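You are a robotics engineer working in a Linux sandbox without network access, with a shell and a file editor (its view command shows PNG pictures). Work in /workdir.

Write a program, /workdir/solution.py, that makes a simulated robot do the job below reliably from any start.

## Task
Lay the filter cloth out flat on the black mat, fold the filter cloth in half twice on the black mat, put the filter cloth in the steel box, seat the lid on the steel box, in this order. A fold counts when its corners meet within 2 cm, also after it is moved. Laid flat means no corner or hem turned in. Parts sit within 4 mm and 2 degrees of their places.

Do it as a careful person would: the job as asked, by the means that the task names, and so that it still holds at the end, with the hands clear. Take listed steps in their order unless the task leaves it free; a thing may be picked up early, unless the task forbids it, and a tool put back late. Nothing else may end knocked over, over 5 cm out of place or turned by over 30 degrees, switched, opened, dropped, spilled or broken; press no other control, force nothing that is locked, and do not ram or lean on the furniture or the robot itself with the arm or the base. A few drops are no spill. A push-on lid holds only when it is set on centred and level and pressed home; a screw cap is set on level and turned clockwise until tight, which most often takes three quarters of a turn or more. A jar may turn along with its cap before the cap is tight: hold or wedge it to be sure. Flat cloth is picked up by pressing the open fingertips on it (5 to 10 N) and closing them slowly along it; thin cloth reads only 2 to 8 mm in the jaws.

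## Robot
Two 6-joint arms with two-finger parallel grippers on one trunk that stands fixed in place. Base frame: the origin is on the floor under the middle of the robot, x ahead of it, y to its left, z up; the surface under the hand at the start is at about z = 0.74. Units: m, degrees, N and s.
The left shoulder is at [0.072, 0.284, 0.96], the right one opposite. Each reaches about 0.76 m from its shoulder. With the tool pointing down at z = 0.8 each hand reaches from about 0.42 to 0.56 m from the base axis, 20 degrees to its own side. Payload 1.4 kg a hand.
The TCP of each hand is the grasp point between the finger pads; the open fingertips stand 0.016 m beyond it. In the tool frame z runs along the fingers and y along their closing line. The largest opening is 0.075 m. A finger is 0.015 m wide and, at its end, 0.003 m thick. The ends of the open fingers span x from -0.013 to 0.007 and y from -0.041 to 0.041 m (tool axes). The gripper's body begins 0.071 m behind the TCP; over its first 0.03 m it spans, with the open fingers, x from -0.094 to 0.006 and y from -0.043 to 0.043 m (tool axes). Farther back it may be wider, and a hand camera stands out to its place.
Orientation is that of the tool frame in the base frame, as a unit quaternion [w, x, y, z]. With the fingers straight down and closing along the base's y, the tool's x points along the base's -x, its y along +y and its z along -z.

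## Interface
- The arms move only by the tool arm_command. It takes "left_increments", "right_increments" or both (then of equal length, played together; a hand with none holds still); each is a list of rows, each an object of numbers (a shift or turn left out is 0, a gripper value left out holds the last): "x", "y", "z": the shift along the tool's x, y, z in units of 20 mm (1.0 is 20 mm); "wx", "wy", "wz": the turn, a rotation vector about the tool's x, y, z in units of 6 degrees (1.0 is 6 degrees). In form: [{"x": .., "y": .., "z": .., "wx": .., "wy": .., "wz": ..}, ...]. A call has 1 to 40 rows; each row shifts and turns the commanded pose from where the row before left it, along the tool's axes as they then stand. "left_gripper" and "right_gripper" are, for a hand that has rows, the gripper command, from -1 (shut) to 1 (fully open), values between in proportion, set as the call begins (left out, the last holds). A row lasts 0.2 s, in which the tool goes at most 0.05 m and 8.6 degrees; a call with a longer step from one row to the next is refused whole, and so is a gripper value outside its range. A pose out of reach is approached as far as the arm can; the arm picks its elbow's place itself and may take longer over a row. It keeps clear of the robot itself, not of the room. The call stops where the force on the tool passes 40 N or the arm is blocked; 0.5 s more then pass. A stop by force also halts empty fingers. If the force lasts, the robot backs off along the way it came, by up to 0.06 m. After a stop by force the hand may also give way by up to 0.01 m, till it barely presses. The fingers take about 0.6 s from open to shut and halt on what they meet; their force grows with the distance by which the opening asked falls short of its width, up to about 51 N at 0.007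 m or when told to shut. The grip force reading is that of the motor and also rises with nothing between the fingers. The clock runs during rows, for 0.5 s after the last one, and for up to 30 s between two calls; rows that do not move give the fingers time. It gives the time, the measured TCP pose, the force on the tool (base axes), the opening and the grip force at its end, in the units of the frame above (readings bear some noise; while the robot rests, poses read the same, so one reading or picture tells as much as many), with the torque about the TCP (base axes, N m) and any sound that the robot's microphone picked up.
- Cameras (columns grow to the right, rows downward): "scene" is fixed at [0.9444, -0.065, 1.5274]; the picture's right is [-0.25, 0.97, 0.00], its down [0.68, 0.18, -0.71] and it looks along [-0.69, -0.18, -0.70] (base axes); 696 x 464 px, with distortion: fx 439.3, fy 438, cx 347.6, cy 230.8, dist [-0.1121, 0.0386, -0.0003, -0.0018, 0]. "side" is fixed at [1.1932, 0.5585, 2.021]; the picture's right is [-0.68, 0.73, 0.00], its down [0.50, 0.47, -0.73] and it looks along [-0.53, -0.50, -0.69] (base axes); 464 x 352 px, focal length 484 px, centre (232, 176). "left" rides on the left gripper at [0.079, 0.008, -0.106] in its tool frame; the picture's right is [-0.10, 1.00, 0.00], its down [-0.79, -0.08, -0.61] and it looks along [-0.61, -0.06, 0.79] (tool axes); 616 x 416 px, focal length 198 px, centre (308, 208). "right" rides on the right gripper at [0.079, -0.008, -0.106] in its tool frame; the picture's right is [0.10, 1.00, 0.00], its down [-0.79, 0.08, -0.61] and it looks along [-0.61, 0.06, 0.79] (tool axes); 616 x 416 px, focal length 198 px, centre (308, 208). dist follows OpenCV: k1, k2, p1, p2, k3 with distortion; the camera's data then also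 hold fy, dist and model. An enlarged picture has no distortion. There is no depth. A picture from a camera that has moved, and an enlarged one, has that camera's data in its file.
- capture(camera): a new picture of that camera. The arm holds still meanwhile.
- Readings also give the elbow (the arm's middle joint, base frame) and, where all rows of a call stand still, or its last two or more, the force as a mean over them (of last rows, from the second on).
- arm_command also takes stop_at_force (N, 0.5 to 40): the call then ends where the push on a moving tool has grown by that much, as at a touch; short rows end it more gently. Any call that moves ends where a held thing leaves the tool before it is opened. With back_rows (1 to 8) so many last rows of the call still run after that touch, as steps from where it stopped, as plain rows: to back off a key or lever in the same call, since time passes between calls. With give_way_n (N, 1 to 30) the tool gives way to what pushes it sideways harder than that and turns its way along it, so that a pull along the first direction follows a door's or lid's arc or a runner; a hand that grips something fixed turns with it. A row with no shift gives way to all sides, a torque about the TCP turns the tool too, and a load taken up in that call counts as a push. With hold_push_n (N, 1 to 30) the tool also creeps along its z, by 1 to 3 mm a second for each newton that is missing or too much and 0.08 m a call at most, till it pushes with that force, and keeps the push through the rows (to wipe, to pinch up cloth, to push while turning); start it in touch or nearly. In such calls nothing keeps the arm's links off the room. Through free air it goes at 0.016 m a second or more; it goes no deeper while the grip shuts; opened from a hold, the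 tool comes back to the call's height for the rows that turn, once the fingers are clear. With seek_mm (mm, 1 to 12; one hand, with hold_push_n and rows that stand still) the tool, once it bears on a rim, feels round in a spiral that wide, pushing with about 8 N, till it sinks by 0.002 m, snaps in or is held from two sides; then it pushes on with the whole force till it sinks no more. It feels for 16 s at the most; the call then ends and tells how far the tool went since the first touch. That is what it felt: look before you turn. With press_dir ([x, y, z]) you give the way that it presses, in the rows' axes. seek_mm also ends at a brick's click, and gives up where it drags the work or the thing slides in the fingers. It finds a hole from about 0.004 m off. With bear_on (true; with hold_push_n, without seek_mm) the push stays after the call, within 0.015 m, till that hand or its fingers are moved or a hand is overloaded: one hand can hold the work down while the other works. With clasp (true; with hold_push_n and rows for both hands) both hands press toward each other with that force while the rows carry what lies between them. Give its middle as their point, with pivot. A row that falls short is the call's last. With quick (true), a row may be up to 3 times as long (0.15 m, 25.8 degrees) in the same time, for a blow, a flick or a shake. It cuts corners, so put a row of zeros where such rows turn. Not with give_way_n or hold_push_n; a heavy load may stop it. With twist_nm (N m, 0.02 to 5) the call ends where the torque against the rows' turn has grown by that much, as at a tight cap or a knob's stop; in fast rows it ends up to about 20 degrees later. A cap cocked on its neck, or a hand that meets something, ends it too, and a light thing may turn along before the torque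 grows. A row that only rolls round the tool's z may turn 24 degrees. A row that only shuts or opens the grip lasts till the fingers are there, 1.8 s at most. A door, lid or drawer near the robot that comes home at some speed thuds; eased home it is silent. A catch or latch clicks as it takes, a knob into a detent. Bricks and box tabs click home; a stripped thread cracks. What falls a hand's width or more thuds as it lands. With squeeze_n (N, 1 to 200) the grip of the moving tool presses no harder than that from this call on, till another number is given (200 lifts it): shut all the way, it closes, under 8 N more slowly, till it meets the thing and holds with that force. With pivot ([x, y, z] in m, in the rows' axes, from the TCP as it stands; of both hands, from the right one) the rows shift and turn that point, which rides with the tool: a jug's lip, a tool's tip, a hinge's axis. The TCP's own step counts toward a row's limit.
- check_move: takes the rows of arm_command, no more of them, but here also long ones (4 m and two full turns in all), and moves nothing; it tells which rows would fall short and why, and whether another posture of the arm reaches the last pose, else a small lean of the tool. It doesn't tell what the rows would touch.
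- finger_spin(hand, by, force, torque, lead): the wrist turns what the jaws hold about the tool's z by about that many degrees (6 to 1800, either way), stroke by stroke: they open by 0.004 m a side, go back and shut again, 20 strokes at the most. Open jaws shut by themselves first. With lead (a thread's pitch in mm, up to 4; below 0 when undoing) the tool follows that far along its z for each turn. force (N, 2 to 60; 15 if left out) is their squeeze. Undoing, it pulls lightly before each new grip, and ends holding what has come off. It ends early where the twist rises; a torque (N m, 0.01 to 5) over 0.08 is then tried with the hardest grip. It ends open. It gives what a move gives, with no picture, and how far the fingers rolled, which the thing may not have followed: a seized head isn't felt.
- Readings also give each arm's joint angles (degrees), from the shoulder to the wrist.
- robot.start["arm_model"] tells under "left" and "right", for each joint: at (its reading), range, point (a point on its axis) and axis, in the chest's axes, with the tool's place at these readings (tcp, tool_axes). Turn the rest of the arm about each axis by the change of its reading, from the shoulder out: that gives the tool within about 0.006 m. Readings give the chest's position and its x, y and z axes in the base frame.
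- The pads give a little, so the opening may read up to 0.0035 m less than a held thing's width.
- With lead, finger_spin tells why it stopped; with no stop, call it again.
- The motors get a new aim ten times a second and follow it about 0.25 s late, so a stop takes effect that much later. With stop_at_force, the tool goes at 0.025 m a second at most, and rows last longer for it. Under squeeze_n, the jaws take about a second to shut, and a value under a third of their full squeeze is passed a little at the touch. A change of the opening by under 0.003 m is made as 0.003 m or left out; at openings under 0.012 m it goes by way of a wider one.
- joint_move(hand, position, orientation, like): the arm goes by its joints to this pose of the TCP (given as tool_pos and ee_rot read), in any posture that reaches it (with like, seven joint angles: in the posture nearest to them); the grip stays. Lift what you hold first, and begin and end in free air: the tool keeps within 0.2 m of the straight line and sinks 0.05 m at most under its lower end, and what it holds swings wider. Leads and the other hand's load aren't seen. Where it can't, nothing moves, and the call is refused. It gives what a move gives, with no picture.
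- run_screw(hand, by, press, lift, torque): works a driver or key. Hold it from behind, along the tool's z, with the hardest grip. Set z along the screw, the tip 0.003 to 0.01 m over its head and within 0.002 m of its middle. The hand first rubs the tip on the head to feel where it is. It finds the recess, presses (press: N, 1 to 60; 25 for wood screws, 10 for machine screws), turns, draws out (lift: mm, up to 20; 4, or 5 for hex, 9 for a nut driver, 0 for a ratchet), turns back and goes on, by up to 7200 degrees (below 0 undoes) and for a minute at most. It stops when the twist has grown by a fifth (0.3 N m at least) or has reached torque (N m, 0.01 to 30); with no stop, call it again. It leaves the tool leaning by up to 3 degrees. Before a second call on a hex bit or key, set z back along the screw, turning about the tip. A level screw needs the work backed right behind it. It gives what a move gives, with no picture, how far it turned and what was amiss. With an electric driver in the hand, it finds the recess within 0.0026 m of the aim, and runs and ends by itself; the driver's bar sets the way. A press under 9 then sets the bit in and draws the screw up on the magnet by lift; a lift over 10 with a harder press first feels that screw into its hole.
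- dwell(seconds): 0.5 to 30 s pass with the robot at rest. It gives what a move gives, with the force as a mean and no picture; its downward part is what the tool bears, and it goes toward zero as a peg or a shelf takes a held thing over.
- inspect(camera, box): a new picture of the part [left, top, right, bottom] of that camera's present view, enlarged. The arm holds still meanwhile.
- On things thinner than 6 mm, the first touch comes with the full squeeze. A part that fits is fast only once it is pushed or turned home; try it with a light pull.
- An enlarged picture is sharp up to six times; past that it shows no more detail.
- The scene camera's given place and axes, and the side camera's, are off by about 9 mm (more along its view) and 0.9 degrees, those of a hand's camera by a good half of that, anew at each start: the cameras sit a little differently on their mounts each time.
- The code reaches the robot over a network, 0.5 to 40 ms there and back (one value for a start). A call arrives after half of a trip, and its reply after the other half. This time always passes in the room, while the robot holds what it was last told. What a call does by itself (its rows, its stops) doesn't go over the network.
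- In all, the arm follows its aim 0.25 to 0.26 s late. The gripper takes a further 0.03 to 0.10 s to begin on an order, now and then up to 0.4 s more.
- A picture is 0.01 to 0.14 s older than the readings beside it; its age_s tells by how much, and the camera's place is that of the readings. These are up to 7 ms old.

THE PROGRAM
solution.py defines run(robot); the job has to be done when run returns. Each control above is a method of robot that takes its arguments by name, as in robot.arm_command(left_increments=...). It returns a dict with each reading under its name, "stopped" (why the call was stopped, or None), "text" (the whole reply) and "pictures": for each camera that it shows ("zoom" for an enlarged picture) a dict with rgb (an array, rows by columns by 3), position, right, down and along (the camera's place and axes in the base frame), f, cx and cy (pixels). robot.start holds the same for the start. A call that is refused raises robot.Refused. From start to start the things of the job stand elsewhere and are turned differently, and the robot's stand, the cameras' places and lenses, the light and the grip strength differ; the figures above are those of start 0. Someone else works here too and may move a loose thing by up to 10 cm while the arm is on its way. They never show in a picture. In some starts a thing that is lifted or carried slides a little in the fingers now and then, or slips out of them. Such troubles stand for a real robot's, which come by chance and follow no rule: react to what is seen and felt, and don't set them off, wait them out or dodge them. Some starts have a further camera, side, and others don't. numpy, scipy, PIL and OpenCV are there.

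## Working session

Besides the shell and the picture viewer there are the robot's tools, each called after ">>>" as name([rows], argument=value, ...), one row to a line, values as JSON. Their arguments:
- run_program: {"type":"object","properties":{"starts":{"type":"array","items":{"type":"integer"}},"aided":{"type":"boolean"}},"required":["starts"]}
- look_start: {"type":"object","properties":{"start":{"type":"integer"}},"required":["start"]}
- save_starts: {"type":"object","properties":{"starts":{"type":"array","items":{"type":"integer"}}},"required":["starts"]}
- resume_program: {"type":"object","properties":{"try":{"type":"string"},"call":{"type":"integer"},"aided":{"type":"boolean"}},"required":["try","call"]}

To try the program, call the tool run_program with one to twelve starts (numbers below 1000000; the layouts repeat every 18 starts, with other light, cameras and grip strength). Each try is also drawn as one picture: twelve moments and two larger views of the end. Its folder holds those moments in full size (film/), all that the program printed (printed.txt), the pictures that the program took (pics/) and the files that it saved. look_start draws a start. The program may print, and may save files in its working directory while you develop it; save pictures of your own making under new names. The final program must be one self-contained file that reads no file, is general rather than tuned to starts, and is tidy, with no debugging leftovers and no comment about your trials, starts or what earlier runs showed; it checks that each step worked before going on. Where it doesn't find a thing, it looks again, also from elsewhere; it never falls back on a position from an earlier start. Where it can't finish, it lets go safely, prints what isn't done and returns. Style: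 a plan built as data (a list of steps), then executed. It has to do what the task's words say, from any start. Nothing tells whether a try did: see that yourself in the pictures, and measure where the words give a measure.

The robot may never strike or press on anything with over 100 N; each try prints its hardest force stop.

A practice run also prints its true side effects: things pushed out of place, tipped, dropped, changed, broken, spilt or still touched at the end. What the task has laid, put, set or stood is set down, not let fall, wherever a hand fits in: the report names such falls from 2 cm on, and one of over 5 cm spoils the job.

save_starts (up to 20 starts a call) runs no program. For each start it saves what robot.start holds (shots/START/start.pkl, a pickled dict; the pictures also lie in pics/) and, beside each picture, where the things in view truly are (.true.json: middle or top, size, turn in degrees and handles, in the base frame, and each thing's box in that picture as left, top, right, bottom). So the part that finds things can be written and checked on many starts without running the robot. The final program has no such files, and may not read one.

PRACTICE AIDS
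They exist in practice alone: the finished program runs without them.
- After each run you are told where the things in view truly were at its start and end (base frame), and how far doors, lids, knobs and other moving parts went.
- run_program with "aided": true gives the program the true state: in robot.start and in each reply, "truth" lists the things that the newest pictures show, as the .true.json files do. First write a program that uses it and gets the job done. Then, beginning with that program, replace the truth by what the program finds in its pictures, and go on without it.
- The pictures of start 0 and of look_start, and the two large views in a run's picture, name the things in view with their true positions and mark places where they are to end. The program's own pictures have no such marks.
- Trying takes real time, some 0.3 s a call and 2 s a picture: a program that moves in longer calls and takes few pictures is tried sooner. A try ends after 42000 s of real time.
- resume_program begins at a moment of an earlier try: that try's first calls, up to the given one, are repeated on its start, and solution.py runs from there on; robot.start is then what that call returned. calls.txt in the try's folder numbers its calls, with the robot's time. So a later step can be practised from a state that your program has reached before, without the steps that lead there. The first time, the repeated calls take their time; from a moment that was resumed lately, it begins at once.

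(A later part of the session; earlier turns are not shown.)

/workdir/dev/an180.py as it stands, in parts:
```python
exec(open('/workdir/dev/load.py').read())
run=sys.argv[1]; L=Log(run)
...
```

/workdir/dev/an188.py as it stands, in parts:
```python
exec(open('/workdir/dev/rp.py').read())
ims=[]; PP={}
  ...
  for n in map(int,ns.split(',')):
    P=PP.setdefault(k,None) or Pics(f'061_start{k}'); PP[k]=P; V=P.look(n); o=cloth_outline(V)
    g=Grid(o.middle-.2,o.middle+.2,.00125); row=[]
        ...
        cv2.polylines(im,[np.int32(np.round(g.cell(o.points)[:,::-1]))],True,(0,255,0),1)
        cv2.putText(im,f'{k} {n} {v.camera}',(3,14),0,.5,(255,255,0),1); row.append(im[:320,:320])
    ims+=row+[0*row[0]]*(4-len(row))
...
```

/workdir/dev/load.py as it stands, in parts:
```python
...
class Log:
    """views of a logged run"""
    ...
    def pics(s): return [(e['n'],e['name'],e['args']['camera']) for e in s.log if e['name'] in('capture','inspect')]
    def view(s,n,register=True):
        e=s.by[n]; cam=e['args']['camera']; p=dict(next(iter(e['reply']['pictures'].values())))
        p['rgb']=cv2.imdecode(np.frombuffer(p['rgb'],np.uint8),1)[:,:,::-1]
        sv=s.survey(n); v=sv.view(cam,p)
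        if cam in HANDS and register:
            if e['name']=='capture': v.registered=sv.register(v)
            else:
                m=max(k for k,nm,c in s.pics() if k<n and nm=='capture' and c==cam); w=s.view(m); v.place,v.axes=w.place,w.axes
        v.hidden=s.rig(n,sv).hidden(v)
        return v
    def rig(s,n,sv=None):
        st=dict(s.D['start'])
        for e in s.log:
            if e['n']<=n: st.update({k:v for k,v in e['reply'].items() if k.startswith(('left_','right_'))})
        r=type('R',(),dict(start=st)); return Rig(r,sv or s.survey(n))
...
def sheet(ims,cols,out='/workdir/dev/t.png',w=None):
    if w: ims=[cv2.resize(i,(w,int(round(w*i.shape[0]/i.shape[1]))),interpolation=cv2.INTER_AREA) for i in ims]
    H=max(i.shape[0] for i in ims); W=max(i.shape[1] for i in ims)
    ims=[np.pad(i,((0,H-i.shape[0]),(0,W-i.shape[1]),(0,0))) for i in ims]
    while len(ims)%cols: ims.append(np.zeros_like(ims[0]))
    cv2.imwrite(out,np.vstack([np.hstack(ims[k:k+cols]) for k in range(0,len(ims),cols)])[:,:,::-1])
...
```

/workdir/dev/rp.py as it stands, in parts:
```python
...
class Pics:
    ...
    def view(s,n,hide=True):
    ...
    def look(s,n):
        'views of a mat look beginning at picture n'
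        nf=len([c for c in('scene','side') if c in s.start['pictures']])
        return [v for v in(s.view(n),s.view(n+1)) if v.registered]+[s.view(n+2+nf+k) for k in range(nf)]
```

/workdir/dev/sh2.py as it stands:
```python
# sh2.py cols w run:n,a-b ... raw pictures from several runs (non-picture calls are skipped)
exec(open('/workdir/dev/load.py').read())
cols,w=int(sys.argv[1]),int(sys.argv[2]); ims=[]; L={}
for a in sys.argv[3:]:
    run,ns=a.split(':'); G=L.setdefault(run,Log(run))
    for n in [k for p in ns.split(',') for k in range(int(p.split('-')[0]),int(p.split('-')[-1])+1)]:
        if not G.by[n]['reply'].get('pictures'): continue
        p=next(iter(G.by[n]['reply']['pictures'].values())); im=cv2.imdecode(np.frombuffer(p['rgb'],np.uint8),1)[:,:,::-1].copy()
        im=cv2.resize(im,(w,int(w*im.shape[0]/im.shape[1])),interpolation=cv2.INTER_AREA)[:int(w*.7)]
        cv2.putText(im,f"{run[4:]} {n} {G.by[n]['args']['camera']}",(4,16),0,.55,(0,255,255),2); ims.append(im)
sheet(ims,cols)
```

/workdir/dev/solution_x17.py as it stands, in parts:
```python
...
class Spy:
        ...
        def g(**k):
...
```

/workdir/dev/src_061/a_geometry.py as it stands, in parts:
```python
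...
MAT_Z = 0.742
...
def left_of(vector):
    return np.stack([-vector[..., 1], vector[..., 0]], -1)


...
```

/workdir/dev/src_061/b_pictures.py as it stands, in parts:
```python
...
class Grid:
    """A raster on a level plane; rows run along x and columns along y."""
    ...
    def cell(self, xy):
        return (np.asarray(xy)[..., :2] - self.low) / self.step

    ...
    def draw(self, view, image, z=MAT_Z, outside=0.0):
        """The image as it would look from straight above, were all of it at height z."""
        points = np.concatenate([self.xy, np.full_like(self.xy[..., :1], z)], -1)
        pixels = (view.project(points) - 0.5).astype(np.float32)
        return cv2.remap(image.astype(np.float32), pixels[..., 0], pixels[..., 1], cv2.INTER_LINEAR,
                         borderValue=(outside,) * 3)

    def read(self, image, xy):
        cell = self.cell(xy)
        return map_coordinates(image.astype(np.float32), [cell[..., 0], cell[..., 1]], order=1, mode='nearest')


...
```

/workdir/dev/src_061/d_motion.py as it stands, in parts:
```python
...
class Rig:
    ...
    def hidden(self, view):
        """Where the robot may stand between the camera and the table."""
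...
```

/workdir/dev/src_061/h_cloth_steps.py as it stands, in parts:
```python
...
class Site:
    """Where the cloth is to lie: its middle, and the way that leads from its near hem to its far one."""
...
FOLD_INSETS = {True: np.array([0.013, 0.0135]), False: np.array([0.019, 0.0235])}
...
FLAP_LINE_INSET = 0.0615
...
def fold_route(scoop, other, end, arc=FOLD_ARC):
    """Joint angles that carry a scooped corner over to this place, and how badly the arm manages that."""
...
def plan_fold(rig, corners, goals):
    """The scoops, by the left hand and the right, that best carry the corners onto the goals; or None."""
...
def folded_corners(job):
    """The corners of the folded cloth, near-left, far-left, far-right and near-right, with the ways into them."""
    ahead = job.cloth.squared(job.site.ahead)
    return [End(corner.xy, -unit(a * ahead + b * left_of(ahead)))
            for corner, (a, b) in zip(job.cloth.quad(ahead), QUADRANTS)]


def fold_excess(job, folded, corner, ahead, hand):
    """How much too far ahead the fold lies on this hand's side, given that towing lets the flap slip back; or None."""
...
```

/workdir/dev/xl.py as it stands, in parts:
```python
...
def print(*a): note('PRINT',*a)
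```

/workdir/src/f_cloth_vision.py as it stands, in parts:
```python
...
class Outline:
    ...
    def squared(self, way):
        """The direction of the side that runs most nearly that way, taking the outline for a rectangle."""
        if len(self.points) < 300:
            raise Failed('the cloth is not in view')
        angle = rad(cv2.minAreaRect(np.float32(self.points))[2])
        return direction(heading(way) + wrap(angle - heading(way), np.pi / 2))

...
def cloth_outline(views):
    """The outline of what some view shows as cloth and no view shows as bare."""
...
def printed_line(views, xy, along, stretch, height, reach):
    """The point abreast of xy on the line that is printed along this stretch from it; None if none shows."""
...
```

```bash
cd /workdir; cat > dev/an189.py <<'E'
exec(open('/workdir/dev/rp.py').read())
R=[(248,526,(547,552),1),(249,316,(336,341),-1),(250,481,(502,507),1),(251,485,(509,),-1),(253,221,(243,248),-1),(255,329,(365,369),1),(256,273,(295,298),1),(257,361,(409,414),1),(258,308,(332,336),1),(258,823,(845,849),1),(259,308,(330,335),1)]
ims=[]
for k,n,ms,hs in R:
    P=Pics(f'061_start{k}'); V=P.look(n); rig=P.rig
    job=type('J',(),dict(rig=rig,cloth=cloth_outline(V),site=Site((0,0),0.),hem_side=hs))
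    ahead=job.cloth.squared(job.site.ahead); nl,fl,fr,nr=folded_corners(job)
    goals=[c.xy+FOLD_INSETS[side==hs]@[ahead,-side*left_of(ahead)] for c,side in((nl,1),(nr,-1))]
    S=plan_fold(rig,(fl,fr),goals); Q={s.hand:fold_route(s,t,g)[0][-1] for s,t,g in zip(S,S[::-1],goals)}
    corner=(nl if hs>0 else nr).xy; outward=hs*left_of(ahead); g=Grid(corner+.08*(ahead-outward)-.12,corner+.08*(ahead-outward)+.12,.001); row=[]
    for m in ms:
        W=[P.view(m+i,False) for i in range(2)]
        for h,q in Q.items(): h.q=q
        for v in W: v.hidden=rig.hidden(v)
        o=cloth_outline(W); ex=[fold_excess(job,o,corner,ahead,h) for h in rig.hands]
        line=printed_line(W,corner+.04*ahead-.066*outward,ahead,(0,.08),.008,.016)
        print(k,m,'hem',hs,'len',round(np.ptp(job.cloth.points@ahead)*1e3),'wid',round(np.ptp(job.cloth.points@outward)*1e3),'excess',[None if e is None else round(e*1e3,1) for e in ex],'off',None if line is None else round(((line-corner)@outward+FLAP_LINE_INSET)*1e3,1),flush=True)
        for v in W:
            im=np.ascontiguousarray(g.draw(v,np.where(v.hidden[...,None],v.rgb//2+np.uint8([0,0,100]),v.rgb),MAT_Z+.003).astype(np.uint8))
            for oo,c in((job.cloth,(255,0,0)),(o,(0,255,0))):
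                if len(oo.points): cv2.polylines(im,[np.int32(np.round(g.cell(oo.points)[:,::-1]))],True,c,1)
            cv2.putText(im,f'{k} {m} {v.camera}',(3,14),0,.5,(255,255,0),1); row.append(im[:240,:240])
    ims+=row+[0*row[0]]*(4-len(row))
sheet(ims,8)
E
python3 dev/an189.py
```

```text
248 547 hem 1 len 327 wid 162 excess [np.float64(6.0), np.float64(2.8)] off -2.7
248 552 hem 1 len 327 wid 162 excess [np.float64(0.0), np.float64(-0.2)] off -3.5
249 336 hem -1 len 327 wid 163 excess [np.float64(11.6), np.float64(8.8)] off None
249 341 hem -1 len 327 wid 163 excess [np.float64(3.8), np.float64(0.9)] off None
250 502 hem 1 len 324 wid 162 excess [np.float64(7.1), np.float64(-0.1)] off 6.0
250 507 hem 1 len 324 wid 162 excess [np.float64(0.1), np.float64(-3.4)] off 6.0
251 509 hem -1 len 330 wid 163 excess [np.float64(-0.1), np.float64(0.5)] off 2.5
253 243 hem -1 len 328 wid 162 excess [np.float64(6.4), np.float64(10.0)] off -0.3
253 248 hem -1 len 328 wid 162 excess [np.float64(-1.2), np.float64(0.0)] off 0.7
255 365 hem 1 len 326 wid 161 excess [np.float64(5.9), np.float64(9.3)] off -2.2
255 369 hem 1 len 326 wid 161 excess [np.float64(-0.8), np.float64(-0.6)] off -1.2
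256 295 hem 1 len 328 wid 163 excess [np.float64(4.4), np.float64(-9.5)] off -8.0
256 298 hem 1 len 328 wid 163 excess [np.float64(-1.1), None] off -5.5
257 409 hem 1 len 331 wid 162 excess [np.float64(-0.1), np.float64(-2.4)] off -7.7
257 414 hem 1 len 331 wid 162 excess [np.float64(-0.1), np.float64(-2.8)] off -4.5
258 332 hem 1 len 331 wid 163 excess [np.float64(15.0), np.float64(15.7)] off None
258 336 hem 1 len 331 wid 163 excess [np.float64(0.9), np.float64(2.6)] off None
258 845 hem 1 len 334 wid 162 excess [np.float64(9.8), np.float64(8.9)] off None
258 849 hem 1 len 334 wid 162 excess [np.float64(-0.0), np.float64(1.8)] off None
259 330 hem 1 len 327 wid 165 excess [np.float64(5.8), np.float64(6.4)] off -10.2
259 335 hem 1 len 327 wid 165 excess [np.float64(-2.2), np.float64(-2.6)] off -5.5
```

View /workdir/dev/t.png

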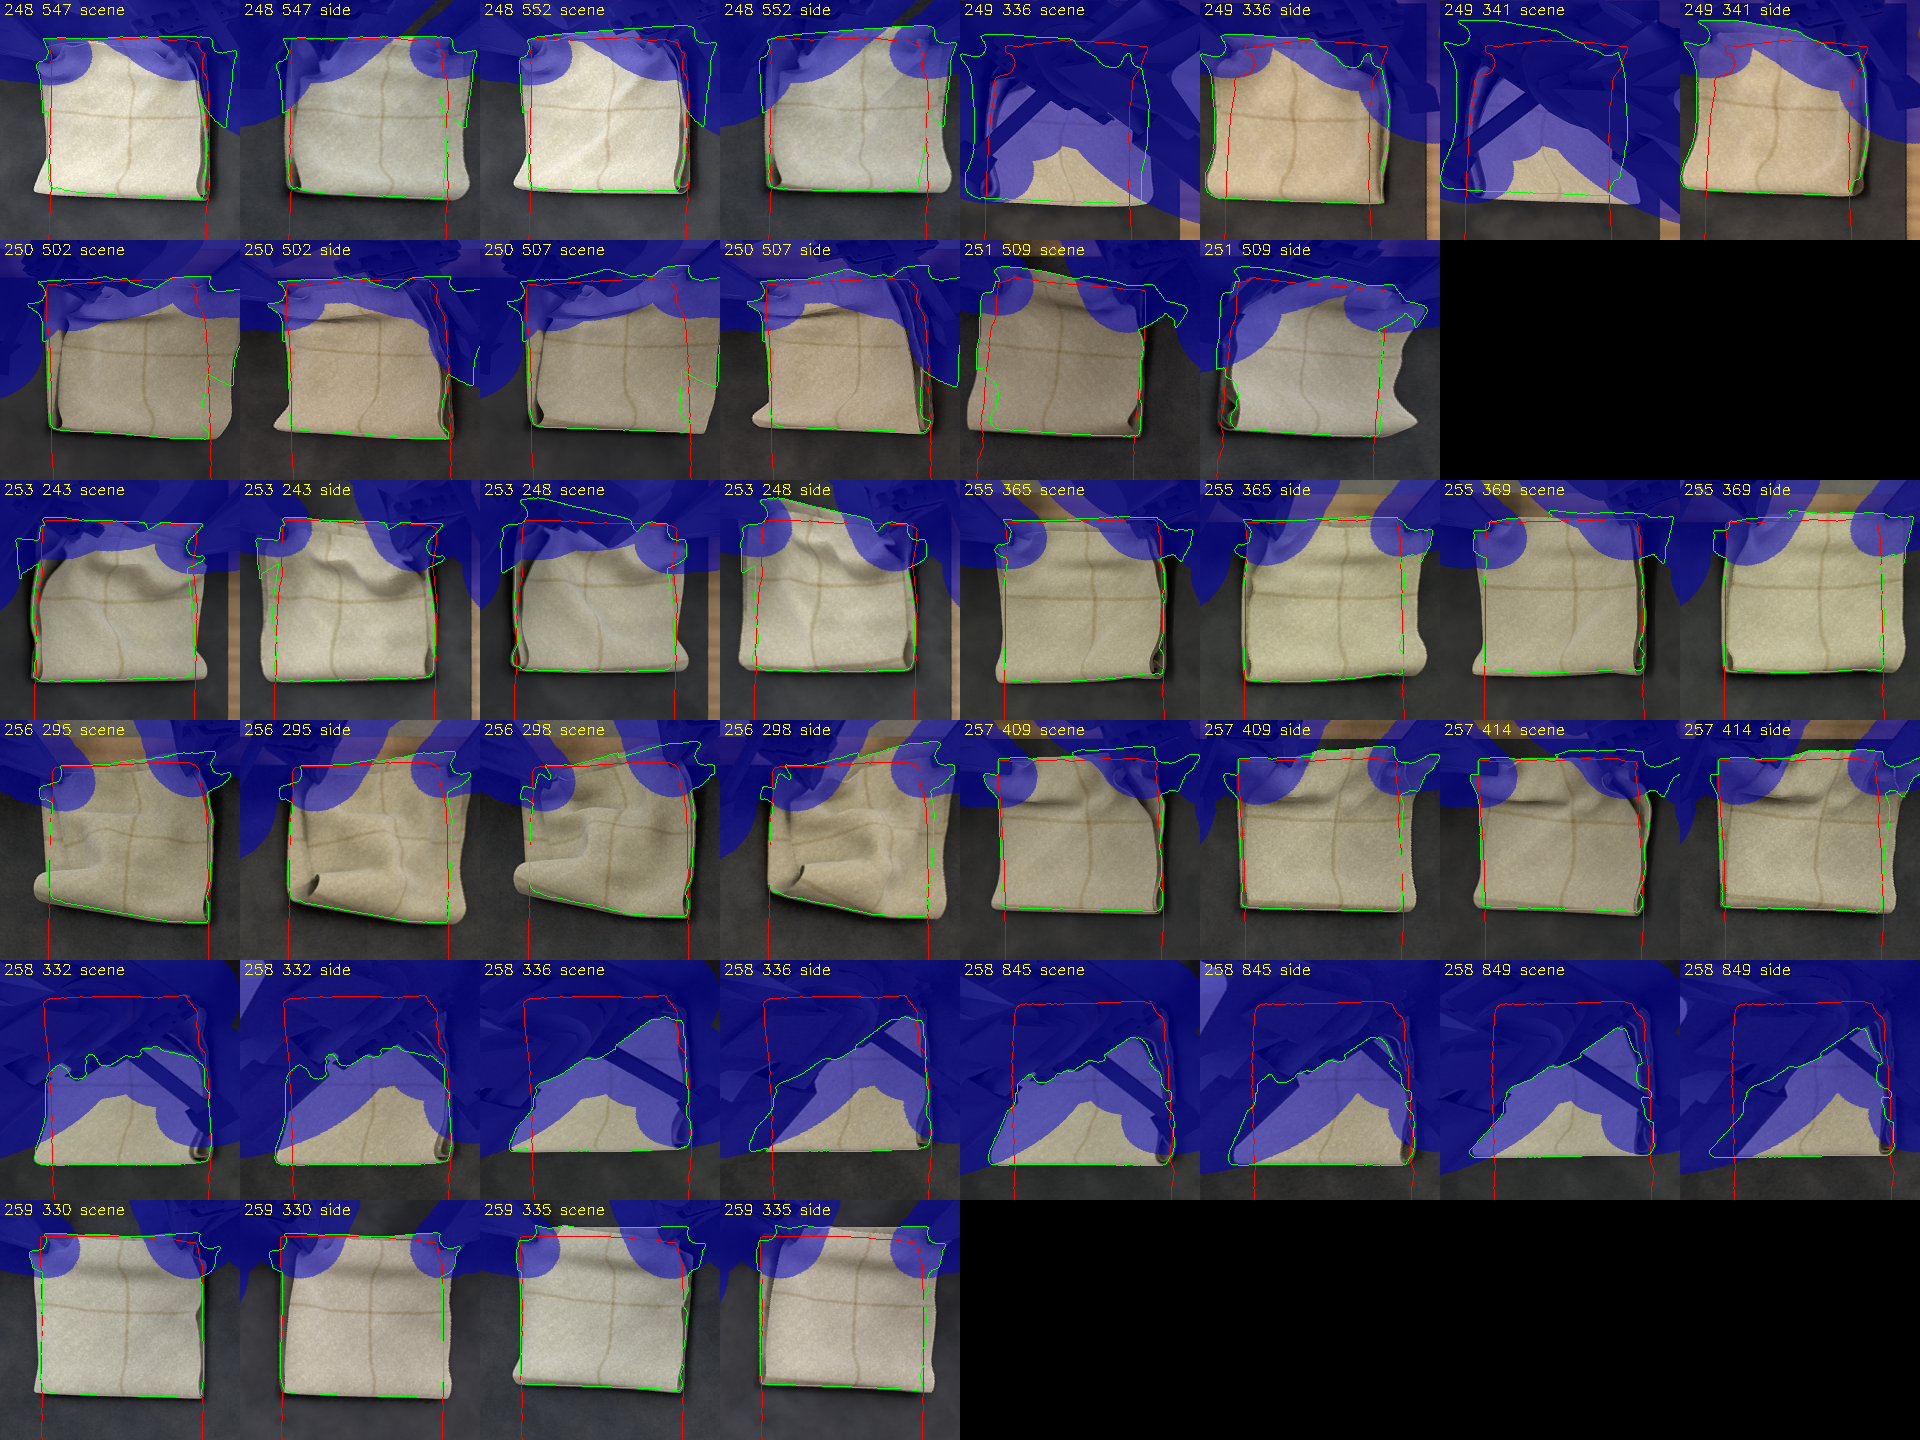

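```bash
cd /workdir; ls runs/061_start258/film runs/056_start246; for r in runs/05[3-6]_*; do echo "== $r"; grep -i -A0 'flap' $r/notes.txt | cut -c1-200 | tail -8; done 2>/dev/null | head -150; grep -n "def stage_flap" -A25 dev/*.py | grep -v final | head -60
```

```text
runs/056_start246:
calls.txt
film
film.png
log.pkl
notes.txt
pics
printed.txt
solution.py

runs/061_start258/film:
00_0s.png
01_38s.png
02_78s.png
03_120s.png
04_171s.png
05_241s.png
06_377s.png
07_516s.png
08_671s.png
09_784s.png
10_919s.png
11_1059s.png
== runs/053_start199
== runs/053_start200
== runs/053_start201
== runs/053_start202
== runs/053_start203
== runs/053_start204
== runs/053_start205
== runs/053_start206
== runs/053_start207
== runs/053_start208
== runs/053_start209
== runs/053_start210
== runs/054_start211
== runs/054_start212
== runs/054_start213
== runs/054_start214
== runs/054_start215
== runs/054_start216
== runs/054_start217
== runs/054_start218
== runs/054_start219
== runs/054_start220
== runs/054_start221
== runs/054_start222
== runs/055_start223
[286 334s]   FLAP [[7, 1, 6], [0, -1, 1], [22, -2, 22], [13, -4, 28]] tips [19, -14, 15] [31, -126, 16] excess [5, 3] line [-59] pulls [9, 4] [0]
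[290 338s]   FLAP [[7, 1, 6], [0, -1, 1], [15, -4, 24], [6, -5, 30]] tips [12, -14, 17] [27, -126, 17] excess [3, -1] line [-59] pulls [5, 0] [0]
[295 341s]   snap end FLAP [[7, 1, 6], [0, -1, 1], [10, -5, 24], [2, -5, 30]] tips [7, -15, 17] [25, -127, 14]
== runs/055_start224
[408 430s]   FLAP [[13, 10, 5], [13, -10, 21], [22, 1, 23], [12, 5, 7]] tips [18, -13, 14] [30, -117, 14] excess [-1, -2] line [-53] pulls [0, 0] [-8]
[413 434s]   FLAP [[12, 11, 5], [12, -15, 20], [21, -5, 21], [12, 6, 6]] tips [16, -19, 13] [28, -123, 13] excess [-1, -1] line [-54] pulls [0, 0] [0]
[415 434s]   snap end FLAP [[12, 11, 5], [12, -15, 20], [21, -5, 21], [12, 6, 6]] tips [16, -19, 13] [28, -123, 13]
== runs/055_start225
[280 343s]   FLAP [[4, 3, 13], [7, 0, 1], [23, -6, 18], [24, -3, 19]] tips [19, -15, 16] [28, -127, 14] excess [6, 5] line [-59] pulls [9, 8] [0]
[285 346s]   FLAP [[2, 3, 15], [7, 0, 1], [14, -7, 19], [15, -4, 20]] tips [10, -16, 17] [16, -126, 14] excess [3, -2] line [-60] pulls [5, 0] [0]
[291 350s]   snap end FLAP [[2, 4, 11], [7, 0, 1], [7, -5, 15], [8, -2, 16]] tips [3, -14, 13] [23, -125, 16]
== runs/055_start226
[263 290s]   FLAP [[3, 3, 5], [1, 0, 1], [15, -6, 30], [9, 6, 41]] tips [18, -18, 18] [28, -123, 17] excess [0, -2] line None pulls [0, 0] [0]
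[265 290s]   snap end FLAP [[3, 3, 5], [1, 0, 1], [15, -6, 30], [9, 6, 41]] tips [18, -18, 18] [28, -123, 17]
== runs/055_start227
[316 361s]   FLAP [[4, 1, 13], [14, -7, 22], [21, -6, 17], [-1, 3, 1]] tips [17, -14, 14] [22, -134, 14] excess [4, 1] line [-58] pulls [7, 2] [0]
[320 363s]   FLAP [[4, 1, 12], [10, -6, 24], [17, -5, 19], [-1, 3, 1]] tips [13, -13, 16] [21, -133, 14] excess [1, -3] line [-55] pulls [1, 0] [0]
[322 363s]   snap end FLAP [[4, 1, 12], [10, -6, 24], [17, -5, 19], [-1, 3, 1]] tips [13, -13, 16] [21, -133, 14]
== runs/055_start228
[463 450s]   FLAP [[3, 5, 3], [20, -6, 23], [21, -10, 20], [14, -9, 1]] tips [17, -15, 16] [30, -127, 20] excess [5, 3] line [-62] pulls [8, 5] [0]
[468 454s]   FLAP [[3, 5, 3], [15, -9, 25], [14, -13, 22], [14, -9, 1]] tips [11, -17, 18] [24, -128, 18] excess [1, -1] line [-64] pulls [2, 0] [0]
[470 454s]   snap end FLAP [[3, 5, 3], [15, -9, 25], [14, -13, 22], [14, -9, 1]] tips [11, -17, 18] [24, -128, 18]
== runs/055_start229
[293 335s]   FLAP [[23, -9, 27], [24, -3, 29], [6, -5, 13], [-1, 0, 1]] tips [22, -17, 20] [31, -134, 21] excess [6, 7] line [-69] pulls [9, 11] [8]
[298 339s]   FLAP [[16, -2, 25], [19, 3, 27], [6, -5, 13], [-1, 0, 1]] tips [15, -10, 19] [17, -126, 19] excess [2, -3] line [-67] pulls [3, 0] [0]
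[304 343s]   snap end FLAP [[13, -5, 26], [16, 1, 28], [6, -5, 13], [-1, 0, 1]] tips [11, -13, 20] [16, -129, 16]
== runs/055_start230
== runs/055_start231
[198 227s]   FLAP [[13, -1, 22], [11, -7, 18], [5, 1, 6], [0, 1, 5]] tips [15, -12, 12] [30, -125, 15] excess [-1, -8] line [-57] pulls [0, 0] [-5]
[202 230s]   FLAP [[16, -7, 23], [16, -13, 20], [5, 1, 6], [0, 1, 6]] tips [21, -17, 15] [29, -127, 16] excess [2, -3] line [-60] pulls [3, 0] [0]
[208 233s]   snap end FLAP [[12, -7, 23], [12, -13, 19], [5, 1, 6], [0, 1, 6]] tips [16, -19, 14] [30, -128, 15]
== runs/055_start232
[189 249s]   FLAP [[20, -7, 21], [-2, -2, 3], [5, 0, 3], [16, -16, 18]] tips [19, -15, 16] [29, -135, 19] excess [1, -1] line [-67] pulls [1, 0] [6]
[193 252s]   FLAP [[19, -2, 22], [-2, -2, 2], [5, 0, 3], [17, -11, 18]] tips [18, -10, 17] [29, -129, 18] excess [1, -2] line [-65] pulls [2, 0] [0]
[194 252s]   snap end FLAP [[19, -2, 22], [-2, -2, 2], [5, 0, 3], [17, -11, 18]] tips [18, -10, 17] [29, -129, 18]
== runs/055_start233
[550 598s]   FLAP [[20, -2, 16], [19, -2, 17], [6, 2, 16], [-1, 2, 1]] tips [17, -12, 13] [25, -123, 15] excess [0, 6] line [-61] pulls [1, 10] [0]
[555 602s]   FLAP [[25, -7, 19], [24, -6, 20], [9, 0, 18], [0, 2, 1]] tips [23, -17, 16] [19, -125, 15] excess [-2, 6] line [-66] pulls [0, 10] [0]
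[561 606s]   snap end FLAP [[24, -4, 20], [23, -4, 21], [8, 0, 18], [0, 2, 1]] tips [21, -16, 17] [9, -124, 17]
== runs/055_start235
[263 295s]   FLAP [[7, 5, 11], [1, -2, 1], [24, -9, 19], [25, -11, 17]] tips [20, -17, 17] [27, -123, 16] excess [6, -1] line [-64] pulls [9, 0] [0]
[268 299s]   FLAP [[7, 5, 11], [1, -2, 1], [16, -10, 22], [16, -11, 19]] tips [11, -17, 19] [26, -125, 15] excess [4, -3] line [-66] pulls [7, 0] [0]
[274 302s]   snap end FLAP [[7, 5, 11], [1, -2, 1], [11, -10, 20], [11, -11, 18]] tips [5, -17, 18] [33, -120, 21]
== runs/056_start236
[238 308s]   FLAP excess [1, -2] pulls [1, 0] [0]
== runs/056_start237
[214 274s]   FLAP excess [10, 10] pulls [16, 15] [0]
[219 278s]   FLAP excess [-3, 0] pulls [0, 0] [0]
== runs/056_start238
[183 249s]   FLAP excess [8, 5] pulls [12, 9] [8]
[188 254s]   FLAP excess [0, -1] pulls [0, 0] [0]
== runs/056_start239
[238 306s]   FLAP excess [9, 5] pulls [14, 9] [6]
[243 310s]   FLAP excess [-3, -4] pulls [0, 0] [0]
== runs/056_start240
[288 352s]   FLAP excess [10, 7] pulls [16, 11] [0]
[291 354s]   FLAP excess [2, 2] pulls [3, 4] [0]
== runs/056_start241
[300 354s]   FLAP excess [2, 2] pulls [4, 4] [8]
[305 359s]   FLAP excess [3, 0] pulls [5, 1] [0]
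== runs/056_start242
[345 430s]   FLAP excess [3, 1] pulls [5, 2] [0]
[350 433s]   FLAP excess [-1, -1] pulls [0, 0] [0]
== runs/056_start243
[334 400s]   FLAP excess [9, 4] pulls [14, 6] [0]
[339 404s]   FLAP excess [5, 1] pulls [7, 2] [0]
== runs/056_start244
[180 241s]   FLAP excess [-3, -1] pulls [0, 0] [0]
== runs/056_start245
[261 340s]   FLAP excess [10, 8] pulls [15, 12] [0]
[266 344s]   FLAP excess [0, 0] pulls [0, 0] [0]
== runs/056_start246
[185 245s]   FLAP excess [3, -13] pulls [5, 0] [0]
[189 248s]   FLAP excess [2, -15] pulls [4, 0] [0]
== runs/056_start247
[388 451s]   FLAP excess [3, 5] pulls [5, 8] [0]
[393 455s]   FLAP excess [-2, 1] pulls [0, 2] [0]
dev/x37.py:1:def stage_flap(job,corner,ahead,excess=None,line=None,pulls=None,aside=None):
dev/x37.py-2-    F=np.array([ahead,job.hem_side*left_of(ahead)]).T; C=corners_now(); P=np.c_[(C[:,:2]-corner)@F,C[:,2]]
dev/x37.py-3-    tips=[np.r_[(h.tip[:2]-corner)@F,h.tip[2]-MAT_Z] for h in job.rig.hands[::job.hem_side]]
dev/x37.py-4-    if excess is None: job.rig.fixed_views([at(corner+.08*(ahead-job.hem_side*left_of(ahead)))],.15); return note('  snap end FLAP',P,'tips',*tips)
dev/x37.py-5-    note('  FLAP',P,'tips',*tips,'excess',np.array([.099 if e is None else e for e in excess[::job.hem_side]]),'line',None if line is None else np.array([(line-corner)@F[:,1]]),'pulls',pulls[::job.hem_side],np.array([aside]))
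dev/x37.py-6-def stage_drawn(hand,lid):
dev/x37.py-7-    T=true_lid(); note('   DRAWN tip',hand.tip-[0,0,MAT_Z],'F',hand.force.round().tolist(),'lid',dq(T,lid),'q',np.degrees(hand.q).round().tolist())
dev/x37.py-8-def stage_left(s,off):
dev/x37.py-9-    n=SPY[0].n; C=corners_now(); t=s.hand.tip-[0,0,MAT_Z]; k=np.argsort(norm(C-t,axis=1))[:s.layers]
dev/x37.py-10-    missed=bool((C[k][:,2]<.025).any()); note('   LEFT',f'pic{n} share {off:.2f} missed {missed} tool',(C[k]-t)@s.hand.pose()[1],'z',C[k][:,2])
dev/x37.py-11-def stage_tip(job,corner,missing):
dev/x37.py-12-    n=SPY[0].n; C=corners_now(); k=norm(C[:,:2]-corner.xy,axis=1).argmin(); d=(C[k,:2]-corner.xy)@corner.inward
dev/x37.py-13-    note('   TIP',n-3,4,corner.xy,corner.inward,'own',int(k),f'in {d*1e3:.1f} z {C[k,2]*1e3:.1f} blunt {corner.blunt*1e3:.1f}',np.array(missing))
dev/x37.py-14-    LAST['C']=C
dev/x37.py-15-LAST={}
dev/x37.py-16-def stage_limpness(job):
dev/x37.py-17-    C=LAST['C']; return .001 if (-C[:,0]+C[:,1]).argmax()%2 else -.001
dev/x37.py-18-def stage_drag():
dev/x37.py-19-    d=(.008,.014)[int(SPY[0].t*1000)%2]; note('   DRAG',d); return d
dev/x37.py-20-def stage_snap(tag,hand):
dev/x37.py-21-    snap(SPY[0].rig,tag.replace(' ','_'),hand.tip*[1,1,0]+[0,0,MAT_Z],.2)
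dev/x37.py-22-def stage_stroke(s):
dev/x37.py-23-    SPY[0].rig.glance(s.hand); C=corners_now(); note('  snap prestroke',f'pic{SPY[0].n}',C,'at',s.xy,f'tilt {np.degrees(s.tilt):.0f}')
dev/x37.py-24-def stage_tow(part,grip):
dev/x37.py-25-    if part: snap(SPY[0].rig,f'tow{part}',at(grip.hand.tip[:2]+.11*grip.hand.pose()[1][:2,0],.03),.16)
dev/x37.py-26-plain_boxed=boxed; SEEN=[0]
--
dev/x38.py:4:def stage_flap(job,corner,ahead,excess=None,line=None,pulls=None,aside=None):
dev/x38.py-5-    if excess is not None: note('  FLAP excess',np.array([.099 if e is None else e for e in excess[::job.hem_side]]),'pulls',pulls[::job.hem_side],np.array([aside]))
dev/x38.py-6-def stage_left(s,off): note('   LEFT',f'pic{SPY[0].n} share {off:.2f}')
dev/x38.py-7-def stage_tip(job,corner,missing): note('   TIP',SPY[0].n-3,corner.xy,corner.inward,f'blunt {corner.blunt*1e3:.1f}',np.array(missing))
dev/x38.py-8-def experiment(spy,rig,resumed):
dev/x38.py-9-    global TIME_LIMIT
dev/x38.py-10-    TIME_LIMIT=460; learn_arms(rig)
dev/x38.py-11-    note('LEFT UNDONE',[s.name for s in execute(Job(rig),PLAN)])
```

```bash
cd /workdir; grep -n -B22 -A8 'FLAP excess \[3, -13' runs/056_start246/notes.txt | cut -c1-220; for s in 236 237 238 239 240 241 242 243 244 245 247; do echo $s; grep -B8 'FLAP' runs/056_start$s/notes.txt | grep -E 'press|swept' | cut -c1-230; done; python3 dev/sh2.py 4 480 056_start246:166-200
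```

```text
63-[144 186s]   swept w22 lag -0 z0.4
64-[147 192s]   span [290, 296]
65-[147 192s] == hanging w22 w22
66-[148 197s] == laid w22 w22
67-[154 205s]  miss [-1, -1]
68-[155 207s]    drawn [0, -1, 1]
69-[156 208s]    drawn [0, -1, 2]
70-[157 209s]    drawn [2, -1, 2]
71-[158 210s]    drawn [6, -2, 2]
72-[166 215s] == area 0.0531
73-[166 215s] box score 3.285
74-[166 215s]    things [187, -336] 0.007 [-100, -318]
75-[166 215s] shape [165, 328] fill 1.050
76-[166 215s] shape [165, 328] fill 2.100
77-[166 215s] shape [165, 328] fill 1.050
78-[166 215s] #### fold the cloth in half again 1
79-[166 215s] fold plan 2.658 [-168, 70] [-158, -52]
80-[172 227s]  miss [1, -7] [4, 5]
81-[175 231s]  miss [-2, 4]
82-[175 231s] press l [151.  92.] in -134 face -44 tilt 34 z3 off 1,-7 F9 step 2.4 | press r [151. -71.] in 136 face 46 tilt 34 z2 off -2,4 F8 step 2.4 |
83-[177 235s]   swept w22 lag 2 z4.5 w25 lag 5 z3.1
84-[180 239s]    LEFT pic180 share 0.00
85:[185 245s]   FLAP excess [3, -13] pulls [5, 0] [0]
86-[189 248s]   FLAP excess [2, -15] pulls [4, 0] [0]
87-[199 257s] == area 0.0251
88-[199 257s] box score 3.269
89-[199 257s]    things [187, -336] 0.007 [-100, -318]
90-[199 257s] shape [158, 164] fill 0.994
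91-[199 257s] shape [158, 164] fill 0.994
92-[199 257s] #### put the cloth in the box 1
93-[204 267s]  miss [-1, 4]
236
[228 294s] press l [110. 137.] in -134 face -44 tilt 38 z4 off -0,-6 F7 step 2.4 | press r [111. -23.] in 136 face 46 tilt 40 z3 off 0,6 F8 step 2.4 |
[230 298s]   swept w24 lag 4 z4.7 w22 lag 5 z3.9
237
[204 259s] press l [102. 147.] in -131 face -41 tilt 34 z3 off -2,-2 F8 step 2.4 | press r [109. -14.] in 139 face 49 tilt 38 z2 off -0,2 F7 step 2.4 |
[206 262s]   swept w23 lag 2 z5.3 w21 lag 6 z3.6
238
[173 234s] press l [115. 132.] in -133 face -43 tilt 38 z2 off 1,-5 F9 step 2.4 | press r [115. -12.] in 137 face 47 tilt 40 z4 off 1,5 F8 step 2.4 |
[175 238s]   swept w26 lag -0 z2.6 w26 lag 3 z4.3
239
[229 293s] press l [129.  93.] in -134 face -44 tilt 32 z2 off 0,-7 F8 step 2.4 | press r [133. -66.] in 136 face 46 tilt 36 z1 off 0,5 F8 step 2.4 |
[231 297s]   swept w24 lag 3 z4.2 w24 lag 4 z1.8
240
[279 338s] press l [218.  99.] in -137 face -47 tilt 32 z-3 off 4,-3 F6 step 2.4 | press r [208. -58.] in 133 face 43 tilt 38 z1 off 3,4 F7 step 2.4 |
[281 342s]   swept w25 lag -3 z-0.6 w23 lag -3 z2.8
241
[290 339s] press l [185. 108.] in -135 face -45 tilt 30 z2 off 0,-4 F8 step 2.4 | press r [198. -48.] in 135 face 45 tilt 40 z4 off 2,2 F8 step 2.4 |
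[292 343s]   swept w29 lag 4 z3.3 w22 lag -2 z5.2
242
[336 416s] press l [133. 104.] in -136 face -46 tilt 32 z2 off 2,-6 F7 step 2.4 | press r [132. -58.] in 134 face 44 tilt 38 z3 off 3,4 F8 step 2.4 |
[338 420s]   swept w23 lag 6 z3.4 w29 lag 1 z2.9
243
[324 385s] press l [111.  91.] in -137 face -47 tilt 34 z3 off 0,-7 F9 step 2.4 | press r [109. -57.] in 133 face 43 tilt 42 z4 off -2,3 F7 step 2.4 |
[326 389s]   swept w27 lag 5 z3.9 w27 lag 4 z6.1
244
[170 226s] press l [174. 102.] in -135 face -45 tilt 28 z1 off 2,-5 F8 step 2.4 | press r [175. -59.] in 135 face 45 tilt 38 z4 off -1,4 F8 step 2.4 |
[172 230s]   swept w22 lag 0 z1.8 w26 lag 5 z5.0
245
[251 325s] press l [198.  87.] in -135 face -45 tilt 38 z3 off 0,-5 F7 step 2.4 | press r [202. -70.] in 135 face 45 tilt 30 z-1 off 1,5 F8 step 2.4 |
[253 329s]   swept w24 lag 4 z5.1 w24 lag 0 z0.7
247
[378 437s] press l [135. 106.] in -138 face -48 tilt 36 z3 off 2,-4 F7 step 2.4 | press r [136. -50.] in 132 face 42 tilt 32 z1 off 1,7 F7 step 2.4 |
[380 441s]   swept w28 lag 4 z2.5 w24 lag 4 z2.7
```

View /workdir/dev/t.png

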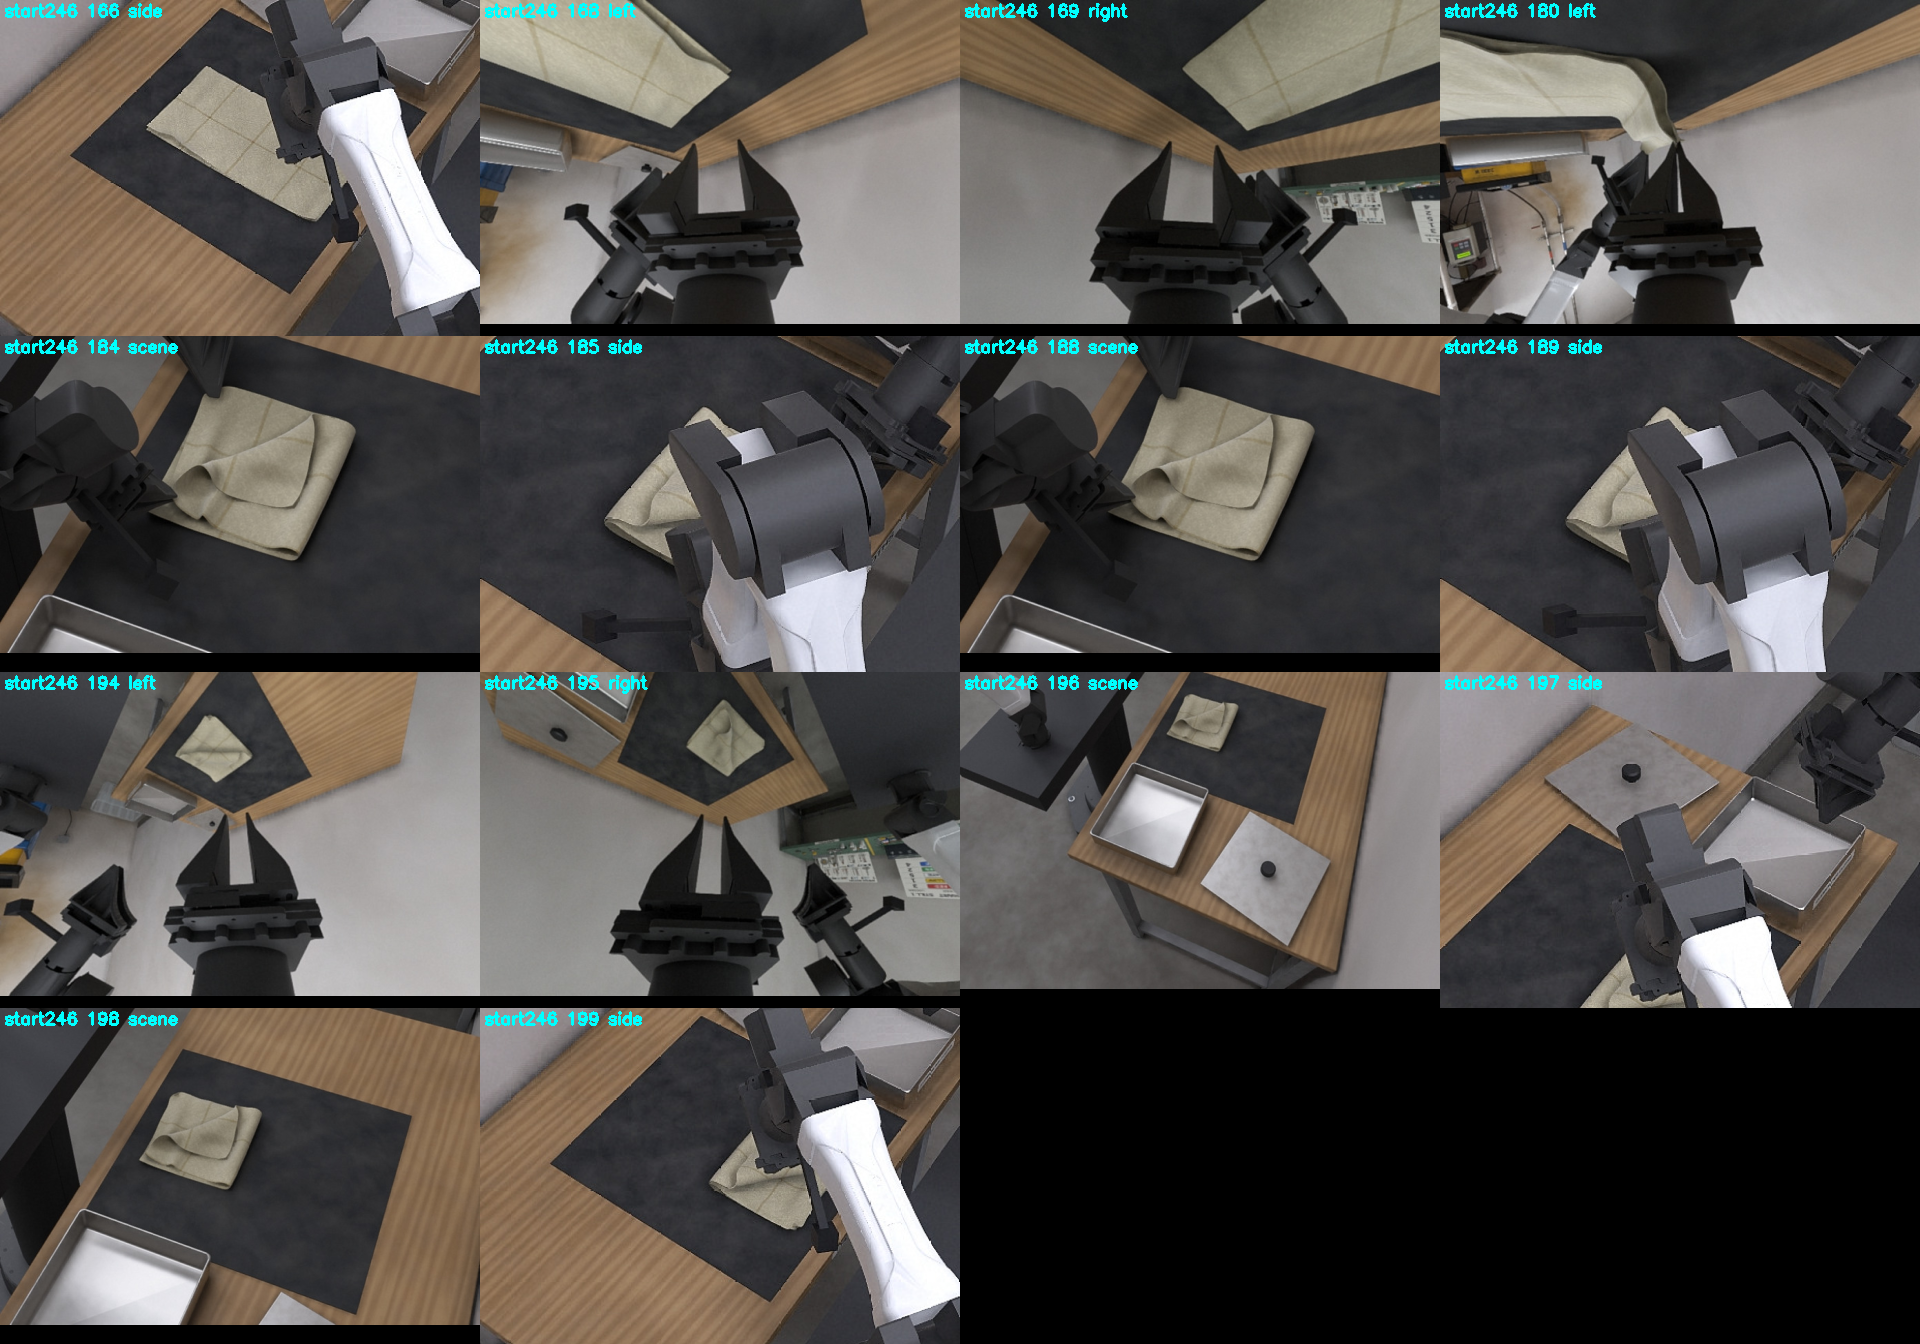

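```bash
cd /workdir; cat > /tmp/v.py <<'E'
exec(open('/workdir/dev/load.py').read())
G=Log('056_start246'); ims=[]
for n in (165,184,188,198,195,194,201,214,215):
    if not G.by[n]['reply'].get('pictures'): continue
    v=G.view(n); c=(-.1,0.01) if n<205 else (-.1,-.318)
    g=Grid(np.array(c)-.11,np.array(c)+.11,.00045); im=np.ascontiguousarray(g.draw(v,v.rgb,MAT_Z+.006).astype(np.uint8)); cv2.putText(im,f'{n} {v.camera}',(3,14),0,.5,(255,255,0),1); ims.append(im)
sheet(ims,4)
print([p for p in G.pics() if p[0]>198][:12])
E
python3 /tmp/v.py; cat dev/an180.py | head -30; python3 dev/an180.py 056_start246 177 193 | cut -c1-220
```

```text
[(199, 'inspect', 'side'), (201, 'capture', 'right'), (212, 'capture', 'left'), (213, 'capture', 'right'), (214, 'inspect', 'scene'), (215, 'inspect', 'side'), (217, 'inspect', 'scene'), (218, 'inspect', 'side'), (219, 'capture', 'left'), (220, 'inspect', 'left'), (221, 'capture', 'right'), (229, 'inspect', 'scene')]
exec(open('/workdir/dev/load.py').read())
run=sys.argv[1]; L=Log(run)
for n in range(int(sys.argv[2]),int(sys.argv[3])):
    e=L.by[n]; r=e['reply']
    if e['name']=='arm_command':
        rig=L.rig(n); h=rig.right
        print(n,f"t{r['time_s']:.1f}",'rows',len(e['args'].get('right_increments') or []),len(e['args'].get('left_increments') or []),{k:v for k,v in e['args'].items() if 'incr' not in k},'tip',((h.tip-[0,0,MAT_Z])*1e3).round(),'F',r['right_wrist_force'],'T',r['right_torque'],'w',r['right_grip_width'],'q',np.degrees(h.q).round(),r['stopped'],[l for l in r['text'].split('\n') if 'heard' in l])
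        print('     axes',h.pose()[1].T.round(2).tolist())
    else: print(n,e['name'],e['args'])
177 t234.6 rows 9 9 {'left_gripper': -1.0, 'right_gripper': -1.0, 'squeeze_n': 30} tip [135. -46.   3.] F [6.6, -1.0, 6.4] T [-0.06, 0.06, -0.01] w 0.0025 q [16. 74. 42. 37. 26. 20.] None []
     axes [[-0.65, -0.52, -0.55], [-0.7, 0.69, 0.18], [0.29, 0.5, -0.81]]
178 t235.7 rows 3 3 {} tip [132. -45.  11.] F [-0.9, -0.2, -2.2] T [0.13, -0.05, -0.04] w 0.0022 q [16. 73. 40. 40. 25. 21.] None []
     axes [[-0.65, -0.53, -0.54], [-0.7, 0.69, 0.18], [0.28, 0.5, -0.82]]
179 t239.0 rows 11 11 {} tip [ 98. -49.  70.] F [7.9, 1.1, -1.4] T [0.02, 0.08, 0.05] w 0.0022 q [ 14.  44.  97. -10.  38.  32.] None []
     axes [[-0.22, -0.49, -0.84], [-0.87, 0.49, -0.06], [0.44, 0.72, -0.54]]
180 capture {'camera': 'left'}
181 t243.6 rows 19 19 {} tip [-163.  -51.   12.] F [2.0, -0.5, 4.0] T [0.03, 0.15, -0.01] w 0.0022 q [ 29.  26. 159. -43.  38. 106.] None []
     axes [[0.85, -0.43, -0.3], [-0.5, -0.51, -0.7], [0.15, 0.75, -0.65]]
182 t244.5 rows 2 2 {} tip [-156.  -52.   15.] F [-1.9, 1.3, -5.3] T [0.09, 0.04, -0.05] w 0.0022 q [ 28.  26. 158. -43.  37. 106.] None []
     axes [[0.86, -0.44, -0.28], [-0.49, -0.5, -0.71], [0.17, 0.75, -0.65]]
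183 t245.4 rows 0 2 {} tip [-155.  -52.   15.] F [-2.7, 0.9, -4.4] T [0.1, 0.03, 0.0] w 0.0022 q [ 28.  26. 158. -43.  37. 106.] None []
     axes [[0.86, -0.44, -0.28], [-0.49, -0.5, -0.71], [0.17, 0.74, -0.64]]
184 inspect {'camera': 'scene', 'box': [271, 179, 426, 282]}
185 inspect {'camera': 'side', 'box': [155, 147, 312, 266]}
186 t247.3 rows 3 3 {} tip [-163.  -52.   13.] F [1.7, 1.1, -3.7] T [-0.03, -0.09, -0.05] w 0.0022 q [ 29.  26. 159. -42.  37. 105.] None []
     axes [[0.85, -0.43, -0.29], [-0.5, -0.51, -0.7], [0.15, 0.74, -0.65]]
187 t248.2 rows 2 0 {} tip [-158.  -52.   13.] F [-2.6, 0.9, 4.2] T [-0.07, 0.1, -0.15] w 0.0022 q [ 28.  27. 158. -43.  37. 105.] None []
     axes [[0.85, -0.44, -0.29], [-0.5, -0.5, -0.71], [0.16, 0.74, -0.65]]
188 inspect {'camera': 'scene', 'box': [271, 179, 426, 282]}
189 inspect {'camera': 'side', 'box': [155, 147, 312, 266]}
190 t249.9 rows 3 3 {} tip [-157.  -51.   15.] F [-1.0, 0.1, -4.7] T [-0.03, -0.03, -0.09] w 0.0022 q [ 28.  26. 158. -43.  38. 105.] None []
     axes [[0.85, -0.44, -0.29], [-0.49, -0.5, -0.71], [0.17, 0.75, -0.64]]
191 t251.0 rows 2 2 {'left_gripper': -0.52, 'right_gripper': -0.52} tip [-157.  -52.   15.] F [-2.2, 2.0, -4.9] T [0.01, -0.07, -0.1] w 0.0184 q [ 28.  26. 158. -43.  38. 106.] None []
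     axes [[0.85, -0.43, -0.28], [-0.49, -0.5, -0.71], [0.16, 0.75, -0.65]]
192 t253.1 rows 6 6 {} tip [-167.  -84.   67.] F [1.4, 2.6, -2.9] T [-0.05, -0.1, -0.09] w 0.0184 q [ 22.   4. 161. -19.  41. 112.] None []
     axes [[0.85, -0.44, -0.29], [-0.5, -0.51, -0.7], [0.16, 0.74, -0.65]]
```

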